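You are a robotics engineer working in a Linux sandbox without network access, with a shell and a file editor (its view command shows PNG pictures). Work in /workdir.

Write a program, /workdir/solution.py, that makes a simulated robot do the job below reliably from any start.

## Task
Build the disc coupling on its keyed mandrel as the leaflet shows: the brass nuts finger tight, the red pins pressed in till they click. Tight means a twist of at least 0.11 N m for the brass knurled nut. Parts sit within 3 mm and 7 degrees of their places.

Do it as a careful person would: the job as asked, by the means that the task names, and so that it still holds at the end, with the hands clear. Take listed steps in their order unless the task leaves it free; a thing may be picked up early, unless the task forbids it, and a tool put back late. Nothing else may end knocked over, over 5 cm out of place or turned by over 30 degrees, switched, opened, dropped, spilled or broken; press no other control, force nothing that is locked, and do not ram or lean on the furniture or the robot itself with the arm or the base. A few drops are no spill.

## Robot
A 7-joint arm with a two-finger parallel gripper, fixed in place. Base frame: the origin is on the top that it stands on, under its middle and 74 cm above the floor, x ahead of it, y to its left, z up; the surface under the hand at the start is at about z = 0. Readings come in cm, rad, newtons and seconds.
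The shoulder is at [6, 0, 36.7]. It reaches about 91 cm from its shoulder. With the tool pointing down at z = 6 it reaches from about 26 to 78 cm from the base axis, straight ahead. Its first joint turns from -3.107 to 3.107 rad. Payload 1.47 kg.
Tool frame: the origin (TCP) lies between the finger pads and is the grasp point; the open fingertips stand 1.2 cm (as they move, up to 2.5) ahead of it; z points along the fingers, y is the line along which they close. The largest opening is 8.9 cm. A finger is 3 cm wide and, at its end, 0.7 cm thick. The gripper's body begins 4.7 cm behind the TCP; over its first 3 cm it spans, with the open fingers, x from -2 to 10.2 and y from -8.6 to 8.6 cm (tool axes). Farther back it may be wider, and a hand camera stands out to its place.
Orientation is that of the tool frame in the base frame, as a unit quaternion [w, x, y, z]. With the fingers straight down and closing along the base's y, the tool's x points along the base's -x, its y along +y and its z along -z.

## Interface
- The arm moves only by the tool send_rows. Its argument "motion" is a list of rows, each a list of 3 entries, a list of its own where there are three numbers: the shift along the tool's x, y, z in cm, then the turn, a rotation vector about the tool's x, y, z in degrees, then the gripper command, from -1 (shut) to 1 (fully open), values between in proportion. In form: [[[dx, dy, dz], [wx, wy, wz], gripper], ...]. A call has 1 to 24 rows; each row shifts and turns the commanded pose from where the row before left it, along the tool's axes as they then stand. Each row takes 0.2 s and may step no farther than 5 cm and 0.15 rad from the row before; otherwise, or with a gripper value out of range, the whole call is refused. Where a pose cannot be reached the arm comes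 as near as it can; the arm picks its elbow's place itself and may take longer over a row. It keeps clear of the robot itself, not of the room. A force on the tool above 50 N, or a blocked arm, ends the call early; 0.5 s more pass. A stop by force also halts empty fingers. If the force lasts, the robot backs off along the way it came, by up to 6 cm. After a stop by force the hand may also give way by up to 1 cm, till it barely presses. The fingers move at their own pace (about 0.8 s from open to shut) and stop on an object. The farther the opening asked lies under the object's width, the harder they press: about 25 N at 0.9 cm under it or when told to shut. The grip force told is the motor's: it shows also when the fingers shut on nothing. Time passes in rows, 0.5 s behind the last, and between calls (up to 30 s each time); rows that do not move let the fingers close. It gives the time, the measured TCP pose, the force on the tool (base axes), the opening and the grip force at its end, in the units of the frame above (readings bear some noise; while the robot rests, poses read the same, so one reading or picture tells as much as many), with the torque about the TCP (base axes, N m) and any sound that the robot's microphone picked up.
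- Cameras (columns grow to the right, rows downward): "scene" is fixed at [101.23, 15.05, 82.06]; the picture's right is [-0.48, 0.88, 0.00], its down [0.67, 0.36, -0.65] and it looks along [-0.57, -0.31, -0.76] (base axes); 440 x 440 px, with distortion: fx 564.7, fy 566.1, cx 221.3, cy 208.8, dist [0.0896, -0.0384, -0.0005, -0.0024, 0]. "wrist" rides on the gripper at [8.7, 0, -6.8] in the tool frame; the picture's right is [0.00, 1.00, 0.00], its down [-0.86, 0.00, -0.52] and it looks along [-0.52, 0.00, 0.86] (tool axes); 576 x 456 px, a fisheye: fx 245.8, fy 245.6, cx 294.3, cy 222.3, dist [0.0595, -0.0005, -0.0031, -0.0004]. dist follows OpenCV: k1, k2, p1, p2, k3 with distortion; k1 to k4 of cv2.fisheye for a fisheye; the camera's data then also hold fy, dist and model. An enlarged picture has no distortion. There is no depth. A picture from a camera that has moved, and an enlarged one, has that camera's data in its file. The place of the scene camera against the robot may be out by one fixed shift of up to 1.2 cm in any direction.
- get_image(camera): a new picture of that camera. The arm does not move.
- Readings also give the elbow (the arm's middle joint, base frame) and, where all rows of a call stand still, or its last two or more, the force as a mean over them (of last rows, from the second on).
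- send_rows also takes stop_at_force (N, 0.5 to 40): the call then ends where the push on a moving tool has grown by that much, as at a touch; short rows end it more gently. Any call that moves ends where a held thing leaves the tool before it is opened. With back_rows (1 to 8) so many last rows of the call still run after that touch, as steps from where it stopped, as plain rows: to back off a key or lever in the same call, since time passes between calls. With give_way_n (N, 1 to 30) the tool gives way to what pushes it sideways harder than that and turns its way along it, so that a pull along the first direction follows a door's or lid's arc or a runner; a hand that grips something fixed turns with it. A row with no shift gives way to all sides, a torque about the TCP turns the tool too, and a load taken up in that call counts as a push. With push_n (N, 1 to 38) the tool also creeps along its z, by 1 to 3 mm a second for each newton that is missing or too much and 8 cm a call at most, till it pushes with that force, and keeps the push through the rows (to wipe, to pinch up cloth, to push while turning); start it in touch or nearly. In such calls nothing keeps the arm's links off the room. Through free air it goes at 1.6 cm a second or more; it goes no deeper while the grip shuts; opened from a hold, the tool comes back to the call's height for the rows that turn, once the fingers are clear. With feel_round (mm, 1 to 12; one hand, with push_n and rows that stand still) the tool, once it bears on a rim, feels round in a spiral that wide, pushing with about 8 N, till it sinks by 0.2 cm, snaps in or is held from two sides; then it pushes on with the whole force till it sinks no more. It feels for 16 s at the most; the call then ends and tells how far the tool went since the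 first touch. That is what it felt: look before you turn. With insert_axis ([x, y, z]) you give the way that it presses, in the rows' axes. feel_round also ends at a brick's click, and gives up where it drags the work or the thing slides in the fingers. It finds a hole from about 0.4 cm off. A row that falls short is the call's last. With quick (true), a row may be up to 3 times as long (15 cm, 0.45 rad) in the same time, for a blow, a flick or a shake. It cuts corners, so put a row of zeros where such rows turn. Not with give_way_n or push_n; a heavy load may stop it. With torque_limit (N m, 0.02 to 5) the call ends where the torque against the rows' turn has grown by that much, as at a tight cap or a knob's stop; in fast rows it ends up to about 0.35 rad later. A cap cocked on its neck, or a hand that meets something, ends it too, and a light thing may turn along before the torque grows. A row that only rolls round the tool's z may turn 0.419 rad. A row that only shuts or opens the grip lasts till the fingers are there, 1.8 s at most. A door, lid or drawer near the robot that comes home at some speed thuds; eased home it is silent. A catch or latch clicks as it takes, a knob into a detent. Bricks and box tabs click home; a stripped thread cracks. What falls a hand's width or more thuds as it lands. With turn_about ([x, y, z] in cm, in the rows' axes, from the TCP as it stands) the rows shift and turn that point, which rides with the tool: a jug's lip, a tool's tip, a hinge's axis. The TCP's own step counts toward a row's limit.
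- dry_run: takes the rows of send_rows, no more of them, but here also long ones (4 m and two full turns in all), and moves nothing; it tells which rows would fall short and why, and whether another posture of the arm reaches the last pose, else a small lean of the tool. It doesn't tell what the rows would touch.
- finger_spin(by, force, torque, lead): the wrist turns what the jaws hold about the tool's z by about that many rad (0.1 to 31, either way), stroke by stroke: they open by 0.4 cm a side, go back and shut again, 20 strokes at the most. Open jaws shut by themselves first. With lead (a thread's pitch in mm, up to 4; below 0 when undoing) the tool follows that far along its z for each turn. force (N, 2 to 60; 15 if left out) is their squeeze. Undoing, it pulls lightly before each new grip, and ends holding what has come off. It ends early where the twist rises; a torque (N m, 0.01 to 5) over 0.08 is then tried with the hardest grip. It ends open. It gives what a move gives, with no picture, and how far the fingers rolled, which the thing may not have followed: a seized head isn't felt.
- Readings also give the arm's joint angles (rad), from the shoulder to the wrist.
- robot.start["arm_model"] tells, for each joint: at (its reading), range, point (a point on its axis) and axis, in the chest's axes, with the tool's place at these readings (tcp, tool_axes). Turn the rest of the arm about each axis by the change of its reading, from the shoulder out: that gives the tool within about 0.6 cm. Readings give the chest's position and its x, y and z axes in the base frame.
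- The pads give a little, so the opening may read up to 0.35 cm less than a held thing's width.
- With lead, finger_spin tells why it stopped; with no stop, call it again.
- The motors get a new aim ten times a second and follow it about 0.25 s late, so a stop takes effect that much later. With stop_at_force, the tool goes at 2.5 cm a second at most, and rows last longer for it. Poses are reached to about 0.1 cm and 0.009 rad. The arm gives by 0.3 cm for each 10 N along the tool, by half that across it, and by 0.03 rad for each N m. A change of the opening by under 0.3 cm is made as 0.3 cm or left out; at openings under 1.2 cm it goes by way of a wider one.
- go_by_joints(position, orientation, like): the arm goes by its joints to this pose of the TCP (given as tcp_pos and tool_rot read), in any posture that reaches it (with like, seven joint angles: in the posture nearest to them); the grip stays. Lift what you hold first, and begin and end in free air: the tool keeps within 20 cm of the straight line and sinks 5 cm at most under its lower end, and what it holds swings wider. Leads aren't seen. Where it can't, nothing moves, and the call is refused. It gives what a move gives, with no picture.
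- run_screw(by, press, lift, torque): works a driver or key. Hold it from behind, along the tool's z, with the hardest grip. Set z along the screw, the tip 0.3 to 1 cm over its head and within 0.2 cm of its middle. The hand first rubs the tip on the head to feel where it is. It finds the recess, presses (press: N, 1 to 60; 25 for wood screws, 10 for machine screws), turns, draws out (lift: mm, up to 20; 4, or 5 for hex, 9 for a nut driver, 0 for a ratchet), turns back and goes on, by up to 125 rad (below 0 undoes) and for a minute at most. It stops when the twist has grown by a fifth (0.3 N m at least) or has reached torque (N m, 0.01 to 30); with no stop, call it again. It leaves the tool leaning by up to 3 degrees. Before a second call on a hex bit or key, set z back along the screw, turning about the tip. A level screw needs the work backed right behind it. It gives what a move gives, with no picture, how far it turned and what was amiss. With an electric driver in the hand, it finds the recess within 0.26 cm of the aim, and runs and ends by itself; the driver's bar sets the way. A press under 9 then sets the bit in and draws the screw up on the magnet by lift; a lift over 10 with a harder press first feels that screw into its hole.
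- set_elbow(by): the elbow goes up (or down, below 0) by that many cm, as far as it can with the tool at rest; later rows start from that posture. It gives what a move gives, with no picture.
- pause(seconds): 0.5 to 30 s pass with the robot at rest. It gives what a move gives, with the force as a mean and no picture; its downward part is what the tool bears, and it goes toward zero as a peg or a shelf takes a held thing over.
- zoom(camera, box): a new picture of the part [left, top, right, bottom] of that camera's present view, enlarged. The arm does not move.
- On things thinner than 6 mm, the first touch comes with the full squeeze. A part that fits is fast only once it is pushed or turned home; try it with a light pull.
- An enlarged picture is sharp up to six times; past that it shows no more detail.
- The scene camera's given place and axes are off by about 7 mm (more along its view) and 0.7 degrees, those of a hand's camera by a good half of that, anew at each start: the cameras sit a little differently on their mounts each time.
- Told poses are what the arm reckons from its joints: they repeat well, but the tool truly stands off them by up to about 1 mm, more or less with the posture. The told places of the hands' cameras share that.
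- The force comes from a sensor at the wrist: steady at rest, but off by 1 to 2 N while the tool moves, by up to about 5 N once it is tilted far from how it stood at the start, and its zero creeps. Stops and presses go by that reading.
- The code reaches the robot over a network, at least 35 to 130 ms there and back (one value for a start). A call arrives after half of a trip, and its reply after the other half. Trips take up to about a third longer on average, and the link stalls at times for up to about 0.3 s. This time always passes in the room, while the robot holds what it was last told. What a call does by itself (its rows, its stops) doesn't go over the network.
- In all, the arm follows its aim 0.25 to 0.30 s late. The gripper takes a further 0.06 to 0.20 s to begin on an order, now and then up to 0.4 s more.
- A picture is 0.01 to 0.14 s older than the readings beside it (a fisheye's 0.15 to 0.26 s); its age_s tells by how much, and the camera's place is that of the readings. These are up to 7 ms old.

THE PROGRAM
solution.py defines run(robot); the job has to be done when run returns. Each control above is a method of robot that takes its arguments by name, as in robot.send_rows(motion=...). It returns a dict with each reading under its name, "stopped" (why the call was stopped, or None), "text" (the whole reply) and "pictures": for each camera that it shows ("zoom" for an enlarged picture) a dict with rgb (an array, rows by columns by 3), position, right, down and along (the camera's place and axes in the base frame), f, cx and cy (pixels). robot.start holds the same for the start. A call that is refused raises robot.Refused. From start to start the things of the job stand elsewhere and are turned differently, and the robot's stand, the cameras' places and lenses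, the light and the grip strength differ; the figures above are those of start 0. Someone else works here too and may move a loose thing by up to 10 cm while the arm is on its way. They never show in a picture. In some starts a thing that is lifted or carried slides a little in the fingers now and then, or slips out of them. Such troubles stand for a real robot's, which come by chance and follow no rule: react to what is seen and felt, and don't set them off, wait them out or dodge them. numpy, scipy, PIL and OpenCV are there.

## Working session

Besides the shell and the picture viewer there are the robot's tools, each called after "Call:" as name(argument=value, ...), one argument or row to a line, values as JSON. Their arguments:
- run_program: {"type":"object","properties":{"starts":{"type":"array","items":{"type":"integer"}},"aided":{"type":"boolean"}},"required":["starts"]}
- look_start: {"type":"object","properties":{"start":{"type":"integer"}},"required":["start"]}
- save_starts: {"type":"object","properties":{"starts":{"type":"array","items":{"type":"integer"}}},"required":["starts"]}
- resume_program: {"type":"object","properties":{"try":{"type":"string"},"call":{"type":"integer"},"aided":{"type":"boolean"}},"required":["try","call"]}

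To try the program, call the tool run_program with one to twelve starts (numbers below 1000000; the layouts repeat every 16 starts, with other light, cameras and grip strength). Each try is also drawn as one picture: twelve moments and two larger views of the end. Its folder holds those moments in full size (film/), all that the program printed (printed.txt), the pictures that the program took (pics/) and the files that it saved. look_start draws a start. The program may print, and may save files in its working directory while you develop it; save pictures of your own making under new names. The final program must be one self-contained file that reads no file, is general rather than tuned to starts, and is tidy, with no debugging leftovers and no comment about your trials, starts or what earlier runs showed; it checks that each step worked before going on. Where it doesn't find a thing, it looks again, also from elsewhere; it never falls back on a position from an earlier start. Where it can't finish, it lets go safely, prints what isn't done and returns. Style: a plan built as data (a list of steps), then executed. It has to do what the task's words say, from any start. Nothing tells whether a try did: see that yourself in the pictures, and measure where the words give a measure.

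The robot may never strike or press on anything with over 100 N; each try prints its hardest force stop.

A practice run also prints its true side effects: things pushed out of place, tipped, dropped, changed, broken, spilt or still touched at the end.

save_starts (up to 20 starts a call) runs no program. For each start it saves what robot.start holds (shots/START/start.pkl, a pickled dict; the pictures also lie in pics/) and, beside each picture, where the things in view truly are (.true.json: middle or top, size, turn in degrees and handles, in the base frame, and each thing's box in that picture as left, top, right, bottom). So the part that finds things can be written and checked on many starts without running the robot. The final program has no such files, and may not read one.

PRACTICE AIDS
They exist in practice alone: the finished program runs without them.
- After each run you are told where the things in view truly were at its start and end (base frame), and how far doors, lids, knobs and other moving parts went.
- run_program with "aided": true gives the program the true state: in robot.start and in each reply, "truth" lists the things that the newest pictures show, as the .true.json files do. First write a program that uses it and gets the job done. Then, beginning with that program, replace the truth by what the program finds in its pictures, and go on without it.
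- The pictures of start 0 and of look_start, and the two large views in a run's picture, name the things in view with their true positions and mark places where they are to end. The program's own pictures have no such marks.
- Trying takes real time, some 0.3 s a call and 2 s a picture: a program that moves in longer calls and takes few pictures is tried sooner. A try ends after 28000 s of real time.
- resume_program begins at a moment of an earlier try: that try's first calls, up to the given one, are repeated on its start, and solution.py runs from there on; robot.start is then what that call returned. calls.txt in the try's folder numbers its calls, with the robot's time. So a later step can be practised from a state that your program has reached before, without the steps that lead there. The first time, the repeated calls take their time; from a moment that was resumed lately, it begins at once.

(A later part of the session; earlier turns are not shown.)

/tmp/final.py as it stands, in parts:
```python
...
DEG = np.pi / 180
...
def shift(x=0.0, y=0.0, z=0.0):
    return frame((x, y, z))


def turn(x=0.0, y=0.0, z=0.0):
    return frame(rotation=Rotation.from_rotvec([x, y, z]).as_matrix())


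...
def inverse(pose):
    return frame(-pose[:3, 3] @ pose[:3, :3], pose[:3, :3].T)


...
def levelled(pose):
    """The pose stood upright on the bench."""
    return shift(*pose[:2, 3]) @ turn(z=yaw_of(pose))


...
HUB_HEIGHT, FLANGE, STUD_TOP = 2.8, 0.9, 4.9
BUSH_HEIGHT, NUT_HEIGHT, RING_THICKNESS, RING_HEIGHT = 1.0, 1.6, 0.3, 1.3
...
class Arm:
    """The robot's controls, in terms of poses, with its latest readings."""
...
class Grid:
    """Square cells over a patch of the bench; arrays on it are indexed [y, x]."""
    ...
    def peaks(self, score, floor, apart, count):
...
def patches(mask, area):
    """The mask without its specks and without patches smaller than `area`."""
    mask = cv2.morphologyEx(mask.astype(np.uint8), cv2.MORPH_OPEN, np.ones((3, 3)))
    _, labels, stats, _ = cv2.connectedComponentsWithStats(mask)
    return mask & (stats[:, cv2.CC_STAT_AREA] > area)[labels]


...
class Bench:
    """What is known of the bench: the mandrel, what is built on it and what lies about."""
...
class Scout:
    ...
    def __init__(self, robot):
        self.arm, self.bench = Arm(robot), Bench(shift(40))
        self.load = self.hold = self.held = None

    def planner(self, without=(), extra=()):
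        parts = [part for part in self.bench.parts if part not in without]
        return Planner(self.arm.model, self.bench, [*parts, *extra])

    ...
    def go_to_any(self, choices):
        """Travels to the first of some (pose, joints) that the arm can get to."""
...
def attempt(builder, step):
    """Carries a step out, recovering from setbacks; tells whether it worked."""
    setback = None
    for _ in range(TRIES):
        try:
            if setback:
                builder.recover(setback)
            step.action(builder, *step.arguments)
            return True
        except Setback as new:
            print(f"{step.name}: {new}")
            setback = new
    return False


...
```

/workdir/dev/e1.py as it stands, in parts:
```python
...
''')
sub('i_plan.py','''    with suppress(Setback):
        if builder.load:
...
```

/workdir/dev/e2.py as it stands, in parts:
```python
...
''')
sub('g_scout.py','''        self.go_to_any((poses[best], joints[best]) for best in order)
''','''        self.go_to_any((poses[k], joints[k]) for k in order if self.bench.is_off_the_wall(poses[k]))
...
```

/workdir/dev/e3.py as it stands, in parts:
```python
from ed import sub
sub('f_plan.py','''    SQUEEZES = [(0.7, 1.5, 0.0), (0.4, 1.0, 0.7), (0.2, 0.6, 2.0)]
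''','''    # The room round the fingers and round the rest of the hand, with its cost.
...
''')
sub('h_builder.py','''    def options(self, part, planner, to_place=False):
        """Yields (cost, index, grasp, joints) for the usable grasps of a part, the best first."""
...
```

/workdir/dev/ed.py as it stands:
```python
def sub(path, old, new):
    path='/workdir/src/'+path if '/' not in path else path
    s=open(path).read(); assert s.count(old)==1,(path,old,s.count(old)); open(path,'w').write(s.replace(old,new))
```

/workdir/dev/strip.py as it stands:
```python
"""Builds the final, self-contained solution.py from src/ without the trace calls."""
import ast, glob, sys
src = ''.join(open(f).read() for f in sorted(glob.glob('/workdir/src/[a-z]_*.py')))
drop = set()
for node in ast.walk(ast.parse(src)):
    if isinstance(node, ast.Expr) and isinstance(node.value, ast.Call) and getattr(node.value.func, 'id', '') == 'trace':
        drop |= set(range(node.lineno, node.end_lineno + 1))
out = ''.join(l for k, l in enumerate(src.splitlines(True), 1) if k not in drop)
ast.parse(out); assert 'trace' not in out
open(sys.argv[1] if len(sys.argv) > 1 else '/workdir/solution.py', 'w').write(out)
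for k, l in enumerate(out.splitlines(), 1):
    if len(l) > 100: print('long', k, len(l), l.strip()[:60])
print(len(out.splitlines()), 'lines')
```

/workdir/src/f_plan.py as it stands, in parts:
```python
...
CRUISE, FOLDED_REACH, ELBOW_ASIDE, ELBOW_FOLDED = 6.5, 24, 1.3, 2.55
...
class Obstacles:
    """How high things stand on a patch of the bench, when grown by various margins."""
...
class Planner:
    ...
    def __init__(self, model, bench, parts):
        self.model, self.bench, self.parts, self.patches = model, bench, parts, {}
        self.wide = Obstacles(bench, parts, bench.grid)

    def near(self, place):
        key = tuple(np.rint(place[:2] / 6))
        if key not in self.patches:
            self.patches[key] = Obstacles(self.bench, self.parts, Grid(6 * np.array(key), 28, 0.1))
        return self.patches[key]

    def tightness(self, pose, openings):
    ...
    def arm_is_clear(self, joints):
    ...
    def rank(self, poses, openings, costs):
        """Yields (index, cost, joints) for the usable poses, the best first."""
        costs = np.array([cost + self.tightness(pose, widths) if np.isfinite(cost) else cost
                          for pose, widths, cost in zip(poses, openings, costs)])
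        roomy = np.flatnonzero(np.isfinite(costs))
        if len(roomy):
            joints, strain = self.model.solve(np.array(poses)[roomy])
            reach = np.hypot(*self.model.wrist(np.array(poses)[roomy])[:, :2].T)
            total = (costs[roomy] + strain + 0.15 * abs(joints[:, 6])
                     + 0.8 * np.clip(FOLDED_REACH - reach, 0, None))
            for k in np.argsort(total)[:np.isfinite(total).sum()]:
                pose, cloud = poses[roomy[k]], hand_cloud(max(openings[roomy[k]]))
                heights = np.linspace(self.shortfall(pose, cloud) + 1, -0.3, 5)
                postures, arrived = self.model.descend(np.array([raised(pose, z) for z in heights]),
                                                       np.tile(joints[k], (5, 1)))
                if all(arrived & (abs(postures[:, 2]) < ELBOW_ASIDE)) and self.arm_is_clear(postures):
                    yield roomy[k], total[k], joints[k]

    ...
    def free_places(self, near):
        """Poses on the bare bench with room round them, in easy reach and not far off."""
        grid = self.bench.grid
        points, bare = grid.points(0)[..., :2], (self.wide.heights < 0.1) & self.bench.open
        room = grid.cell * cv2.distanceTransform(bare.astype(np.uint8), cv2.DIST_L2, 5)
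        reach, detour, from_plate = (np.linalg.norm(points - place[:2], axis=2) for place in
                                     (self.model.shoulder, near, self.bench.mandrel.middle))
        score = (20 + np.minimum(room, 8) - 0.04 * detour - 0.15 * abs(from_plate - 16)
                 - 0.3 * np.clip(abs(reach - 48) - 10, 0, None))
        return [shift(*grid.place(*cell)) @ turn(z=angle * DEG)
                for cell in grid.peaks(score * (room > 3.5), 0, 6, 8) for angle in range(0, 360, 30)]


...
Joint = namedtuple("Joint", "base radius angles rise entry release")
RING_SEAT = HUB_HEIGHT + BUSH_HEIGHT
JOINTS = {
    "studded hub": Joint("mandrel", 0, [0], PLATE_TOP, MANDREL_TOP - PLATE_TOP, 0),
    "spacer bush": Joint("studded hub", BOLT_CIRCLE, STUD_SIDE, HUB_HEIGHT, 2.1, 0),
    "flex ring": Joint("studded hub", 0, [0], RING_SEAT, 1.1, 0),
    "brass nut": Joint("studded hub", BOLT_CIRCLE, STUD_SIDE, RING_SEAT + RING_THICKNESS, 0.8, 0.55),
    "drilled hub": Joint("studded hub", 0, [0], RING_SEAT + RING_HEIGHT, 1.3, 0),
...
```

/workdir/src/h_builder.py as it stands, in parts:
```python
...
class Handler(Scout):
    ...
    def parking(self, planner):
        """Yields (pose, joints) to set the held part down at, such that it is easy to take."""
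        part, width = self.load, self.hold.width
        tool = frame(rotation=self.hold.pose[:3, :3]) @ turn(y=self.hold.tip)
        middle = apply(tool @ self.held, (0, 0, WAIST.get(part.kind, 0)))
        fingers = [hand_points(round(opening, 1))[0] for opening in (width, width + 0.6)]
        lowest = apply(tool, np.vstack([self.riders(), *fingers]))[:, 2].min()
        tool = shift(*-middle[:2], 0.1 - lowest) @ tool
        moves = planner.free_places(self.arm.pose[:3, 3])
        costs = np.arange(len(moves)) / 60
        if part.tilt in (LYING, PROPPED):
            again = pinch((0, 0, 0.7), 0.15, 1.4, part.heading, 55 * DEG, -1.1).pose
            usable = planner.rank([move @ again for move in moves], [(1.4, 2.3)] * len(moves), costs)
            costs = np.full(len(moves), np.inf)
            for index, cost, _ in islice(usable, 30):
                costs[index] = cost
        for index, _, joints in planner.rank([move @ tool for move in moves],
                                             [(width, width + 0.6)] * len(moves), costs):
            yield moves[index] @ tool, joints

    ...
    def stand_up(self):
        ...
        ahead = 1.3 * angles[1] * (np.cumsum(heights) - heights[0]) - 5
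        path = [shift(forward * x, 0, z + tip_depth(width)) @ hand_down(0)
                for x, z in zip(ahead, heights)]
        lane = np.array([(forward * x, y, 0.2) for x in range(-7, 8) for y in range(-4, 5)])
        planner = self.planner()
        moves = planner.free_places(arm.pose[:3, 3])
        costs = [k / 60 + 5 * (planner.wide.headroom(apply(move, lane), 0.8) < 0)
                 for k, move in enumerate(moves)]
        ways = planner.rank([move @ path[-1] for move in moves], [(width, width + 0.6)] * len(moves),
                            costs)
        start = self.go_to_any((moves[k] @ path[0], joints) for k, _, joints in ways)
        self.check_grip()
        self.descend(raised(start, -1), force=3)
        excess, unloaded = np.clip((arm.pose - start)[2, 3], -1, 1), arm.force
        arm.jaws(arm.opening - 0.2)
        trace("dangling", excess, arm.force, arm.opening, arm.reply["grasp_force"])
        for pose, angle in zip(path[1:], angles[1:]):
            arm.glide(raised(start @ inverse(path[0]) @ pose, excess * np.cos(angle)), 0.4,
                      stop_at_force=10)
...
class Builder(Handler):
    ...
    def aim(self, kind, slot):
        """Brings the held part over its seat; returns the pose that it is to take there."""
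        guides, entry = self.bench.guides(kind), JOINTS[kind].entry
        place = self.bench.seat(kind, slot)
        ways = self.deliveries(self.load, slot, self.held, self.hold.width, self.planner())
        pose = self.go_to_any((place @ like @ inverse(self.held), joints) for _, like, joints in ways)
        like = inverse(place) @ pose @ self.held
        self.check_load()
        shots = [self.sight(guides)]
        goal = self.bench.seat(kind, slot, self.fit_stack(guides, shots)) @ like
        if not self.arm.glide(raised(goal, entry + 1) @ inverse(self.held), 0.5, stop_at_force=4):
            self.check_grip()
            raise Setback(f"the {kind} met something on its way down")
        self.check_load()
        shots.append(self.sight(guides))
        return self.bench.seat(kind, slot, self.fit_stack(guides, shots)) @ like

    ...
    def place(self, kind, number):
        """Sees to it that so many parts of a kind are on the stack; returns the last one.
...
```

```bash
cd /workdir/dev; python - <<'E'
from ed import sub
sub('f_plan.py','''        self.model, self.bench, self.parts, self.patches = model, bench, parts, {}
        self.wide = Obstacles(bench, parts, bench.grid)

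    def near(self, place):
        key = tuple(np.rint(place[:2] / 6))
        if key not in self.patches:
            self.patches[key] = Obstacles(self.bench, self.parts, Grid(6 * np.array(key), 28, 0.1))
        return self.patches[key]
''','''        self.model, self.bench, self.wide = model, bench, Obstacles(bench, parts, bench.grid)
        self.patch = lru_cache(4)(lambda *centre: Obstacles(bench, parts, Grid(centre, 28, 0.1)))

    def near(self, place):
        return self.patch(*6 * np.rint(place[:2] / 6))
''')
sub('f_plan.py','''                if all(arrived & (abs(postures[:, 2]) < ELBOW_ASIDE)) and self.arm_is_clear(postures):
''','''                arrived &= abs(postures[:, 2]) < ELBOW_ASIDE
                if arrived.all() and self.arm_is_clear(postures):
''')
sub('f_plan.py','''        return [shift(*grid.place(*cell)) @ turn(z=angle * DEG)
                for cell in grid.peaks(score * (room > 3.5), 0, 6, 8) for angle in range(0, 360, 30)]
''','''        return [shift(*grid.place(*cell)) @ turn(z=angle * DEG) for cell, angle
                in product(grid.peaks(score * (room > 3.5), 0, 6, 8), range(0, 360, 30))]
''')
sub('f_plan.py','''RING_SEAT = HUB_HEIGHT + BUSH_HEIGHT
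''','''RING_SEAT = HUB_HEIGHT + BUSH_HEIGHT
NUT_SEAT = RING_SEAT + RING_THICKNESS
''')
sub('f_plan.py','STUD_SIDE, RING_SEAT + RING_THICKNESS, 0.8','STUD_SIDE, NUT_SEAT, 0.8')
sub('h_builder.py','''            usable = planner.rank([move @ again for move in moves], [(1.4, 2.3)] * len(moves), costs)
''','''            usable = planner.rank(moves @ again, [(1.4, 2.3)] * len(moves), costs)
''')
sub('h_builder.py','''        for index, _, joints in planner.rank([move @ tool for move in moves],
                                             [(width, width + 0.6)] * len(moves), costs):
''','''        openings = [(width, width + 0.6)] * len(moves)
        for index, _, joints in planner.rank(moves @ tool, openings, costs):
''')
sub('h_builder.py','''        ways = planner.rank([move @ path[-1] for move in moves], [(width, width + 0.6)] * len(moves),
                            costs)
''','''        ways = planner.rank(moves @ path[-1], [(width, width + 0.6)] * len(moves), costs)
''')
sub('f_plan.py','''        return [shift(*grid.place(*cell)) @ turn(z=angle * DEG) for cell, angle
                in product(grid.peaks(score * (room > 3.5), 0, 6, 8), range(0, 360, 30))]
''','''        cells = grid.peaks(score * (room > 3.5), 0, 6, 8)
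        return np.reshape([shift(*grid.place(*cell)) @ turn(z=angle * DEG)
                           for cell in cells for angle in range(0, 360, 30)], (-1, 4, 4))
''')
sub('h_builder.py','''        pose = self.go_to_any((place @ like @ inverse(self.held), joints) for _, like, joints in ways)
''','''        tool = inverse(self.held)
        pose = self.go_to_any((place @ like @ tool, joints) for _, like, joints in ways)
''')
E
timeout 550 python replay.py 025_start110 2>&1 | grep -v "^ " | cut -c1-100; python strip.py /tmp/final.py; grep -n "^# ------" -B3 /tmp/final.py | head -60
```

```text
base 82
1 send_rows now 109 peak 127
5 go_by_joints now 113 peak 176
36 go_by_joints now 193 peak 230
62 go_by_joints now 238 peak 306
make room round the mandrel: the fingers did not close on the red pin
148 go_by_joints now 289 peak 345
fit the flex ring: the fingers did not close on the flex ring
insert red pin 3: the red pin has slipped out of the fingers
Traceback (most recent call last):
EOFError: Ran out of input
2392 lines
24-    """An action did not work out; the step may be tried again."""
25-
26-
27:# ---------------------------------------------------------------- geometry
--
97-    return turn(z=heading) @ turn(x=np.pi) @ turn(y=tilt)
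98-
99-
100:# ---------------------------------------------------------------- shapes of things
--
368-    return np.vstack([fingers[::7], rest])
369-
370-
371:# ---------------------------------------------------------------- pictures
--
647-               key=lambda pose: brightness(shots, apply(pose, key), [post]) or 1)
648-
649-
650:# ---------------------------------------------------------------- the arm
--
843-                    self.hand())
844-
845-
846:# ---------------------------------------------------------------- the bench
--
1243-    return found
1244-
1245-
1246:# ---------------------------------------------------------------- keeping clear
--
1486-                           for cell in cells for angle in range(0, 360, 30)], (-1, 4, 4))
1487-
1488-
1489:# ---------------------------------------------------------------- grasps
--
1622-    return 4.5 * np.sign((part.middle - pose[:3, 3]) @ pose[:3, 1]) * pose[:3, 1]
1623-
1624-
1625:# ---------------------------------------------------------------- where parts go
--
1661-    return seat(kind, slot, plate if base == "mandrel" else nominal_seat(base, 0, plate))
1662-
1663-
1664:# ---------------------------------------------------------------- moving and looking
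--
1926-        return False
1927-
1928-
1929:# ---------------------------------------------------------------- handling parts
--
2158-        raise Missing(f"no {kind} can be taken hold of")
2159-
2160-
2161:# ---------------------------------------------------------------- building
--
2347-            self.rise(extra=6)
2348-
2349-
2350:# ---------------------------------------------------------------- the plan
```

```bash
cd /workdir/dev; python - <<'E'
from ed import sub
sub('g_scout.py','''        self.arm, self.bench = Arm(robot), Bench(shift(40))
''','''        self.arm = Arm(robot)
        self.bench = Bench(levelled(self.arm.pose))  # a blank, till the mandrel is found
''')
sub('i_plan.py','''        except Setback as new:
''','''        except (Setback, ValueError, cv2.error) as new:  # the last two: an unusable picture
''')
E
python strip.py /tmp/final.py; python - <<'E'
import ast,collections
src=open('/tmp/final.py').read(); t=ast.parse(src)
loads=collections.Counter()
for n in ast.walk(t):
    if isinstance(n,ast.Name) and isinstance(n.ctx,ast.Load): loads[n.id]+=1
    if isinstance(n,ast.Attribute) and isinstance(n.ctx,ast.Load): loads[n.attr]+=1
for n in ast.walk(t):
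    names=[]
    if isinstance(n,(ast.FunctionDef,ast.ClassDef)): names=[n.name]
    if isinstance(n,(ast.Import,ast.ImportFrom)): names=[(a.asname or a.name) for a in n.names]
    if isinstance(n,ast.Attribute) and isinstance(n.ctx,ast.Store): names=[n.attr]
    if isinstance(n,ast.Name) and isinstance(n.ctx,ast.Store): names=[n.id]
    for k in names:
        if not loads[k] and not k.startswith('_'): print('unused',k,n.lineno)
for f in ast.walk(t):
    if isinstance(f,ast.FunctionDef):
        l={n.id for n in ast.walk(f) if isinstance(n,ast.Name) and isinstance(n.ctx,ast.Load)}
        s={n.id for n in ast.walk(f) if isinstance(n,ast.Name) and isinstance(n.ctx,ast.Store)}|{a.arg for a in f.args.args}
        u=s-l-{'_','self'}
        if u: print('local',f.name,u)
E
grep -n "#" /tmp/final.py | grep -v -- "-----" | cut -c1-130; tail -42 /tmp/final.py
```

```text
2393 lines
unused run 2386
unused gathered 1824
unused gathered 1825
local look_again {'gathered'}
317:# The hubs with the edges of their undersides too, for when they have fallen over.
851:# For each kind, the height of its telling outline and the turn after which that repeats.
857:# How a kind can rest: for each tilt of its axis, in degrees, how high its middle then is.
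1217:    if kind == "flex ring":  # its six lobes are alike but for the bushes
1250:# How far behind the plate the hand may go, as a wall may stand behind the leaflet.
1385:    # The room round the fingers and round the rest of the hand, with its cost.
1491:# To turn a part over, the hand tilts by `tip` before it sets the part down.  A part that is
1492:# taken askew may swivel and let the fingers close farther by `play`.
1627:# A part's slots lie at `angles` on a circle of `radius`, `rise` above the foot of its base.
1628:# It first meets its guide `entry` above the seat and is let go of `release` above the seat.
1680:        self.bench = Bench(levelled(self.arm.pose))  # a blank, till the mandrel is found
2167:# How high a pin that has wedged in its hole may stand, and how far lean, to be pressed in.
2380:        except (Setback, ValueError, cv2.error) as new:  # the last two: an unusable picture

Step = namedtuple("Step", "name action arguments")
TRIES = 9
PLAN = [
    Step("survey the bench", Builder.survey, ()),
    Step("make room round the mandrel", Builder.make_room, ()),
    Step("fit the studded hub", Builder.place, ("studded hub", 1)),
    *(Step(f"fit spacer bush {n}", Builder.place, ("spacer bush", n)) for n in (1, 2, 3)),
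    Step("fit the flex ring", Builder.place, ("flex ring", 1)),
    *(step for n in (1, 2, 3) for step in (
        Step(f"start brass nut {n}", Builder.place, ("brass nut", n)),
        Step(f"tighten brass nut {n}", Builder.tighten, (n,)))),
    Step("fit the drilled hub", Builder.place, ("drilled hub", 1)),
    *(step for n in (1, 2, 3) for step in (
        Step(f"insert red pin {n}", Builder.place, ("red pin", n)),
        Step(f"press red pin {n}", Builder.press, (n,)))),
    Step("centre the coupling on the key", Builder.centre, ())]


def attempt(builder, step):
    """Carries a step out, recovering from setbacks; tells whether it worked."""
    setback = None
    for _ in range(TRIES):
        try:
            if setback:
                builder.recover(setback)
            step.action(builder, *step.arguments)
            return True
        except (Setback, ValueError, cv2.error) as new:  # the last two: an unusable picture
            print(f"{step.name}: {new}")
            setback = new
    return False


def run(robot):
    builder = Builder(robot)
    for index, step in enumerate(PLAN):
        if not attempt(builder, step):
            print("Not done:", ", ".join(step.name for step in PLAN[index:]))
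            break
    builder.withdraw()
```

```bash
cd /workdir; rm -rf src_v5; cp -r src src_v5; python dev/strip.py; python -c "import solution" && rm -rf __pycache__; cd dev; timeout 280 python mock.py 3 12 2>&1 | cut -c1-400
```

```text
2393 lines
3 83s calls 431 relocate spacer bush stu0:0.8 spa0:2.1 spa1:2.2 spa2:4.1 fle0:0.1 bra0:0.2 bra1:0.4 bra2:3.1 dri0:0.3 relocate red pin red0:1.7 relocate red pin red2:3.1 relocate red pin red1:1.9
12 59s calls 369 stu0:0.9 spa0:2.5 spa1:3.9 spa2:4.4 fle0:0.2 bra0:0.1 bra1:0.0 bra2:0.2 dri0:0.1 red0:2.1 red2:4.1 relocate red pin red1:2.6
```

Call:
run_program(
  starts=[2000,2001,2002,2003,2004,2005,2006,2007],
)

```text
start 2000: the program ran to its end; ended at 1320 s after 602 calls; force stops 0; side effects: none; picture: runs/031_start2000/film.png
truly, at the start (base frame, cm): studded hub middle [63.6, -8.5, 2.5], turned 88.0 degrees; bushed flex ring middle [57.0, -25.6, 0.7], turned -80.0 degrees; drilled hub middle [47.5, -6.1, 1.4], turned 27.0 degrees; spacer bush middle [42.7, -32.2, 0.5], turned 118.0 degrees; spacer bush middle [44.6, 3.2, 0.5], turned -95.0 degrees; spacer bush middle [42.3, -21.0, 0.5], turned 80.0 degrees; brass knurled nut middle [76.4, -12.6, 0.8], turned -104.0 degrees; red drive pin middle [32.2, -26.3, 0.7], turned 155.0 degrees; brass knurled nut middle [70.0, -35.3, 0.8], turned 101.0 degrees; red drive pin middle [25.3, -21.2, 0.7], turned 12.0 degrees; brass knurled nut middle [56.0, -3.0, 0.8], turned -37.0 degrees; red drive pin middle [37.1, -23.4, 0.7], turned 121.0 degrees; leaflet middle [38.2, -49.0, 13.3], turned -174.0 degrees; pin block middle [23.2, -28.3, 1.2], turned -170.0 degrees; nut block middle [71.5, -17.8, 0.5], turned -180.0 degrees
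truly, at the end (base frame, cm): studded hub middle [47.5, -16.3, 3.5], turned 180.0 degrees; bushed flex ring middle [47.5, -15.3, 5.4], turned -60.0 degrees; drilled hub middle [47.5, -14.3, 7.5], turned -180.0 degrees; spacer bush middle [50.8, -13.4, 4.3], turned 78.0 degrees; spacer bush middle [47.5, -19.1, 4.3], turned -155.0 degrees; brass knurled nut middle [50.8, -13.4, 5.9], turned -89.0 degrees; red drive pin middle [44.2, -17.2, 6.6], turned -124.0 degrees; brass knurled nut middle [44.2, -13.4, 5.9], turned 97.0 degrees; red drive pin middle [47.5, -11.5, 6.6], turned 6.0 degrees; brass knurled nut middle [47.5, -19.1, 5.9], turned -112.0 degrees; red drive pin middle [50.8, -17.2, 6.6], turned -16.0 degrees; nut block middle [71.5, -17.8, 0.5], turned -180.0 degrees; pin block middle [23.2, -28.3, 1.2], turned -170.0 degrees; leaflet middle [38.2, -49.0, 13.3], turned -174.0 degrees; cylinder barrel middle [82.0, -17.8, 3.2], turned -180.0 degrees

start 2001: the program ran to its end; ended at 1298 s after 536 calls; force stops 0; side effects: none; picture: runs/031_start2001/film.png
truly, at the start (base frame, cm): studded hub middle [32.5, -49.4, 2.5], turned 148.0 degrees; bushed flex ring middle [21.4, -66.1, 0.7], turned -47.0 degrees; drilled hub middle [10.5, -44.5, 1.4], turned -121.0 degrees; spacer bush middle [8.2, -32.5, 0.5], turned 69.0 degrees; spacer bush middle [23.6, -36.6, 0.5], turned -132.0 degrees; spacer bush middle [26.6, -56.8, 0.5], turned 15.0 degrees; brass knurled nut middle [33.7, -36.2, 0.8], turned 47.0 degrees; red drive pin middle [11.8, -29.8, 0.7], turned -123.0 degrees; brass knurled nut middle [38.2, -40.8, 0.8], turned -30.0 degrees; red drive pin middle [5.5, -57.0, 0.7], turned -51.0 degrees; brass knurled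 nut middle [12.8, -63.6, 0.8], turned 4.0 degrees; red drive pin middle [19.8, -33.7, 0.7], turned -127.0 degrees; pin block middle [4.0, -29.2, 1.2], turned 135.0 degrees
truly, at the end (base frame, cm): studded hub middle [22.1, -45.1, 3.5], turned 135.0 degrees; bushed flex ring middle [22.8, -44.4, 5.4], turned 15.0 degrees; drilled hub middle [23.5, -43.7, 7.5], turned 135.0 degrees; spacer bush middle [20.1, -47.1, 4.3], turned 54.0 degrees; spacer bush middle [26.5, -45.3, 4.3], turned 45.0 degrees; brass knurled nut middle [26.4, -45.4, 5.9], turned 49.0 degrees; red drive pin middle [19.1, -43.4, 6.6], turned -177.0 degrees; brass knurled nut middle [20.1, -47.1, 5.9], turned -119.0 degrees; red drive pin middle [23.8, -48.1, 6.6], turned -62.0 degrees; brass knurled nut middle [21.8, -40.7, 5.9], turned -86.0 degrees; red drive pin middle [25.5, -41.7, 6.6], turned 13.0 degrees; pin block middle [4.0, -29.2, 1.2], turned 135.0 degrees; nut block middle [38.0, -63.1, 0.5], turned 135.0 degrees; leaflet middle [-0.2, -71.9, 13.3], turned 141.0 degrees; cylinder barrel middle [45.4, -70.6, 3.2], turned 135.0 degrees

start 2002: the program ran to its end; ended at 1370 s after 591 calls; force stops 0; side effects: none; picture: runs/031_start2002/film.png
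truly, at the start (base frame, cm): studded hub middle [43.8, -28.0, 2.5], turned 48.0 degrees; bushed flex ring middle [39.1, -47.8, 0.7], turned -23.0 degrees; drilled hub middle [27.7, -14.1, 1.4], turned -140.0 degrees; spacer bush middle [47.0, -19.5, 0.5], turned 64.0 degrees; spacer bush middle [24.9, -27.9, 0.5], turned -75.0 degrees; spacer bush middle [33.0, -18.3, 0.5], turned -111.0 degrees; brass knurled nut middle [23.0, -39.7, 0.8], turned -128.0 degrees; red drive pin middle [43.0, -6.9, 0.7], turned 125.0 degrees; brass knurled nut middle [63.9, -34.1, 0.8], turned -142.0 degrees; red drive pin middle [30.2, -40.0, 0.7], turned -64.0 degrees; brass knurled nut middle [32.5, -31.0, 0.8], turned 148.0 degrees; red drive pin middle [24.1, -23.4, 0.7], turned 57.0 degrees; leaflet middle [16.0, -53.2, 13.3], turned 139.0 degrees
truly, at the end (base frame, cm): studded hub middle [36.2, -23.9, 3.5], turned 135.0 degrees; bushed flex ring middle [36.9, -23.2, 5.4], turned 15.0 degrees; drilled hub middle [37.6, -22.5, 7.5], turned 134.0 degrees; spacer bush middle [40.6, -24.2, 4.3], turned -45.0 degrees; brass knurled nut middle [35.9, -19.5, 5.9], turned 156.0 degrees; red drive pin middle [37.9, -26.9, 6.6], turned -47.0 degrees; brass knurled nut middle [34.2, -25.9, 5.9], turned -97.0 degrees; red drive pin middle [39.6, -20.6, 6.6], turned 15.0 degrees; brass knurled nut middle [40.6, -24.2, 5.9], turned 178.0 degrees; red drive pin middle [33.2, -22.2, 6.6], turned 155.0 degrees; pin block middle [18.2, -8.0, 1.2], turned 135.0 degrees; nut block middle [52.1, -41.9, 0.5], turned 135.0 degrees; leaflet middle [16.0, -53.2, 13.3], turned 139.0 degrees; cylinder barrel middle [59.6, -49.3, 3.2], turned 135.0 degrees
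start brass nut 2: the fingers did not close on the brass nut

start 2003: the program ran to its end; ended at 1439 s after 631 calls; force stops 0; side effects: none; picture: runs/031_start2003/film.png
truly, at the start (base frame, cm): studded hub middle [55.7, -22.3, 2.5], turned 141.0 degrees; bushed flex ring middle [40.5, -41.4, 0.7], turned -121.0 degrees; drilled hub middle [43.7, -7.0, 1.4], turned -101.0 degrees; spacer bush middle [27.8, -5.3, 0.5], turned 170.0 degrees; spacer bush middle [34.7, -22.3, 0.5], turned 138.0 degrees; spacer bush middle [33.6, 1.1, 0.5], turned 162.0 degrees; brass knurled nut middle [28.4, -12.0, 0.8], turned -27.0 degrees; red drive pin middle [39.4, -29.0, 0.7], turned -65.0 degrees; brass knurled nut middle [30.6, -31.4, 0.8], turned 17.0 degrees; red drive pin middle [26.0, -17.5, 0.7], turned 57.0 degrees; brass knurled nut middle [65.3, -40.5, 0.8], turned 90.0 degrees; red drive pin middle [19.4, -17.8, 0.7], turned -8.0 degrees; leaflet middle [16.3, -43.3, 13.3], turned 138.0 degrees; pin block middle [21.7, -4.4, 1.2], turned 135.0 degrees
truly, at the end (base frame, cm): studded hub middle [39.8, -20.3, 3.5], turned 135.0 degrees; bushed flex ring middle [40.5, -19.6, 5.4], turned -105.0 degrees; drilled hub middle [41.1, -18.9, 7.5], turned 135.0 degrees; spacer bush middle [44.1, -20.6, 4.3], turned 132.0 degrees; brass knurled nut middle [44.1, -20.6, 5.9], turned -42.0 degrees; red drive pin middle [43.1, -16.9, 6.6], turned 5.0 degrees; brass knurled nut middle [37.7, -22.3, 5.9], turned 76.0 degrees; red drive pin middle [36.8, -18.6, 6.6], turned 176.0 degrees; brass knurled nut middle [39.5, -16.0, 5.9], turned -45.0 degrees; red drive pin middle [41.4, -23.3, 6.6], turned -50.0 degrees; pin block middle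 [21.7, -4.4, 1.2], turned 135.0 degrees; nut block middle [55.7, -38.4, 0.5], turned 135.0 degrees; leaflet middle [16.3, -43.3, 13.3], turned 138.0 degrees; cylinder barrel middle [63.1, -45.8, 3.2], turned 135.0 degrees
fit spacer bush 3: the fingers did not close on the spacer bush

start 2004: the program ran to its end; ended at 1318 s after 593 calls; force stops 0; side effects: none; picture: runs/031_start2004/film.png
truly, at the start (base frame, cm): studded hub middle [41.2, -44.5, 2.5], turned 132.0 degrees; bushed flex ring middle [46.5, -62.6, 0.7], turned -113.0 degrees; drilled hub middle [38.1, -12.4, 1.4], turned -117.0 degrees; spacer bush middle [49.6, -42.3, 0.5], turned -160.0 degrees; spacer bush middle [28.9, -28.0, 0.5], turned 147.0 degrees; spacer bush middle [48.2, -35.6, 0.5], turned 42.0 degrees; brass knurled nut middle [56.7, -29.2, 0.8], turned -12.0 degrees; red drive pin middle [43.2, -19.0, 0.7], turned 137.0 degrees; brass knurled nut middle [32.5, -38.4, 0.8], turned 103.0 degrees; red drive pin middle [27.5, -44.6, 0.7], turned -145.0 degrees; brass knurled nut middle [25.3, -17.6, 0.8], turned 25.0 degrees; red drive pin middle [24.3, -41.1, 0.7], turned -66.0 degrees; pin block middle [18.2, -15.1, 1.2], turned 135.0 degrees
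truly, at the end (base frame, cm): studded hub middle [36.2, -30.9, 3.5], turned 134.0 degrees; bushed flex ring middle [36.9, -30.3, 5.4], turned -106.0 degrees; drilled hub middle [37.6, -29.6, 7.5], turned 134.0 degrees; spacer bush middle [40.6, -31.3, 4.3], turned 39.0 degrees; brass knurled nut middle [34.2, -32.9, 5.9], turned -106.0 degrees; red drive pin middle [39.6, -27.6, 6.6], turned 4.0 degrees; brass knurled nut middle [40.5, -31.3, 5.9], turned 132.0 degrees; red drive pin middle [33.2, -29.2, 6.6], turned 169.0 degrees; brass knurled nut middle [36.0, -26.6, 5.9], turned -8.0 degrees; red drive pin middle [37.8, -34.0, 6.6], turned -57.0 degrees; pin block middle [18.2, -15.1, 1.2], turned 135.0 degrees; nut block middle [52.1, -49.0, 0.5], turned 135.0 degrees; leaflet middle [7.7, -48.8, 13.3], turned 143.0 degrees; cylinder barrel middle [59.6, -56.4, 3.2], turned 135.0 degrees
fit spacer bush 3: the spacer bush has slipped out of the fingers

start 2005: the program ran to its end; ended at 1416 s after 635 calls; force stops 0; side effects: none; picture: runs/031_start2005/film.png
truly, at the start (base frame, cm): studded hub middle [64.7, -21.2, 2.5], turned 13.0 degrees; bushed flex ring middle [44.8, -38.7, 0.7], turned 149.0 degrees; drilled hub middle [31.2, -16.7, 1.4], turned -11.0 degrees; spacer bush middle [53.5, -16.8, 0.5], turned 166.0 degrees; spacer bush middle [43.2, -25.2, 0.5], turned 87.0 degrees; spacer bush middle [27.1, -25.7, 0.5], turned -66.0 degrees; brass knurled nut middle [50.4, -24.5, 0.8], turned -5.0 degrees; red drive pin middle [53.6, -30.1, 0.7], turned -71.0 degrees; brass knurled nut middle [55.0, -3.7, 0.8], turned 83.0 degrees; red drive pin middle [35.1, 8.7, 0.7], turned -160.0 degrees; brass knurled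 nut middle [36.1, -26.4, 0.8], turned -149.0 degrees; red drive pin middle [19.4, 10.4, 0.7], turned -101.0 degrees; pin block middle [25.2, -0.9, 1.2], turned 135.0 degrees
truly, at the end (base frame, cm): studded hub middle [43.3, -16.8, 3.5], turned 134.0 degrees; bushed flex ring middle [44.0, -16.1, 5.4], turned 134.0 degrees; drilled hub middle [44.7, -15.5, 7.5], turned 134.0 degrees; spacer bush middle [47.7, -17.2, 4.3], turned -52.0 degrees; brass knurled nut middle [41.2, -18.8, 5.9], turned 40.0 degrees; red drive pin middle [40.3, -15.1, 6.6], turned 95.0 degrees; brass knurled nut middle [47.6, -17.2, 5.9], turned 52.0 degrees; red drive pin middle [46.7, -13.5, 6.6], turned 13.0 degrees; brass knurled nut middle [43.0, -12.4, 5.9], turned 165.0 degrees; red drive pin middle [44.9, -19.8, 6.6], turned -19.0 degrees; pin block middle [25.2, -0.9, 1.2], turned 135.0 degrees; nut block middle [59.2, -34.8, 0.5], turned 135.0 degrees; cylinder barrel middle [66.6, -42.3, 3.2], turned 135.0 degrees; leaflet middle [22.7, -47.1, 13.3], turned 133.0 degrees
truly, parts that move: teal mailer left inner wall turns from 90 (shut) to 0 (open) degrees: 0 at the start, 0 to 0 on the way, 0 at the end; teal mailer left wall top turns from 90 (shut) to 0 (open) degrees: 0 at the start, 0 to 0 on the way, 0 at the end
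insert red pin 2: the red pin has slipped out of the fingers
insert red pin 3: the arm was stopped on its way: the held thing left the tool; the commanded pose is now the measured one
insert red pin 3: the fingers did not close on the red pin

start 2006: the program ran to its end; ended at 1545 s after 711 calls; force stops 0; side effects: none; picture: runs/031_start2006/film.png
truly, at the start (base frame, cm): studded hub middle [36.9, 63.5, 2.5], turned -175.0 degrees; bushed flex ring middle [12.5, 53.3, 0.7], turned -57.0 degrees; drilled hub middle [19.0, 70.6, 1.4], turned 59.0 degrees; spacer bush middle [24.9, 63.5, 0.5], turned -154.0 degrees; spacer bush middle [30.2, 46.3, 0.5], turned -133.0 degrees; spacer bush middle [19.1, 46.0, 0.5], turned -93.0 degrees; brass knurled nut middle [23.7, 41.7, 0.8], turned 176.0 degrees; red drive pin middle [32.3, 73.1, 0.7], turned -5.0 degrees; brass knurled nut middle [-7.4, 57.3, 0.8], turned 124.0 degrees; red drive pin middle [7.3, 65.9, 0.7], turned 93.0 degrees; brass knurled nut middle [19.1, 34.4, 0.8], turned 6.0 degrees; red drive pin middle [50.2, 67.4, 0.7], turned -65.0 degrees; nut block middle [7.6, 39.8, 0.5], turned 45.0 degrees
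truly, at the end (base frame, cm): studded hub middle [25.6, 55.7, 3.5], turned 45.0 degrees; bushed flex ring middle [26.3, 55.0, 5.4], turned -75.0 degrees; drilled hub middle [26.9, 54.4, 7.5], turned 45.0 degrees; spacer bush middle [30.0, 56.0, 4.3], turned -166.0 degrees; spacer bush middle [23.6, 57.7, 4.3], turned -85.0 degrees; brass knurled nut middle [30.0, 56.0, 5.9], turned 117.0 degrees; red drive pin middle [27.2, 58.7, 6.6], turned 67.0 degrees; brass knurled nut middle [25.3, 51.4, 5.9], turned 68.0 degrees; red drive pin middle [28.9, 52.4, 6.6], turned -33.0 degrees; brass knurled nut middle [23.6, 57.7, 5.9], turned 35.0 degrees; red drive pin middle [22.6, 54.1, 6.6], turned 135.0 degrees; pin block middle [41.5, 73.8, 1.2], turned 45.0 degrees; nut block middle [7.6, 39.8, 0.5], turned 45.0 degrees; leaflet middle [6.9, 86.7, 13.3], turned 39.0 degrees
fit spacer bush 1: the fingers did not close on the spacer bush
fit spacer bush 2: the spacer bush has slipped out of the fingers

start 2007: the program ran to its end; ended at 1400 s after 619 calls; force stops 0; side effects: none; picture: runs/031_start2007/film.png
truly, at the start (base frame, cm): studded hub middle [46.9, -33.5, 2.5], turned 161.0 degrees; bushed flex ring middle [38.6, -47.3, 0.7], turned -177.0 degrees; drilled hub middle [36.8, -13.9, 1.4], turned 168.0 degrees; spacer bush middle [23.8, -2.6, 0.5], turned 78.0 degrees; spacer bush middle [32.8, -23.3, 0.5], turned 9.0 degrees; spacer bush middle [55.7, -21.5, 0.5], turned 58.0 degrees; brass knurled nut middle [56.8, -36.8, 0.8], turned -158.0 degrees; red drive pin middle [24.3, -28.5, 0.7], turned 109.0 degrees; brass knurled nut middle [36.1, -34.9, 0.8], turned 134.0 degrees; red drive pin middle [47.5, -19.6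, 0.7], turned -22.0 degrees; brass knurled nut middle [58.1, -31.0, 0.8], turned 89.0 degrees; red drive pin middle [31.4, -38.1, 0.7], turned 12.0 degrees; pin block middle [21.7, -11.5, 1.2], turned 135.0 degrees
truly, at the end (base frame, cm): studded hub middle [39.8, -27.4, 3.5], turned 135.0 degrees; bushed flex ring middle [40.5, -26.7, 5.4], turned -105.0 degrees; drilled hub middle [41.2, -26.0, 7.5], turned 135.0 degrees; spacer bush middle [37.8, -29.4, 4.3], turned 72.0 degrees; spacer bush middle [44.2, -27.7, 4.3], turned 38.0 degrees; brass knurled nut middle [44.1, -27.7, 5.9], turned -166.0 degrees; red drive pin middle [43.2, -24.0, 6.6], turned 14.0 degrees; brass knurled nut middle [39.5, -23.1, 5.9], turned 165.0 degrees; red drive pin middle [41.5, -30.4, 6.6], turned -56.0 degrees; brass knurled nut middle [37.8, -29.4, 5.9], turned -3.0 degrees; red drive pin middle [36.8, -25.7, 6.6], turned 48.0 degrees; pin block middle [21.7, -11.5, 1.2], turned 135.0 degrees; nut block middle [55.7, -45.4, 0.5], turned 135.0 degrees; leaflet middle [14.9, -53.1, 13.3], turned 133.0 degrees; cylinder barrel middle [63.1, -52.9, 3.2], turned 135.0 degrees
insert red pin 2: the arm was stopped on its way: the held thing left the tool; the commanded pose is now the measured one
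```

```bash
cd /workdir; ls; wc -l solution.py; ls runs | tail -20; md5sum solution.py
```

```text
dev
mont.py
pics
runs
shots
solution.py
src
src_v2
src_v3
src_v4
src_v5
start0
2393 solution.py
025_start110
025_start111
025_start97
025_start99
027_start103
028_start103
029_start103
030_start101
030_start103
030_start106
030_start109
030_start111
031_start2000
031_start2001
031_start2002
031_start2003
031_start2004
031_start2005
031_start2006
031_start2007
a72ea095532b1036e31ba9864c907e88  solution.py
```

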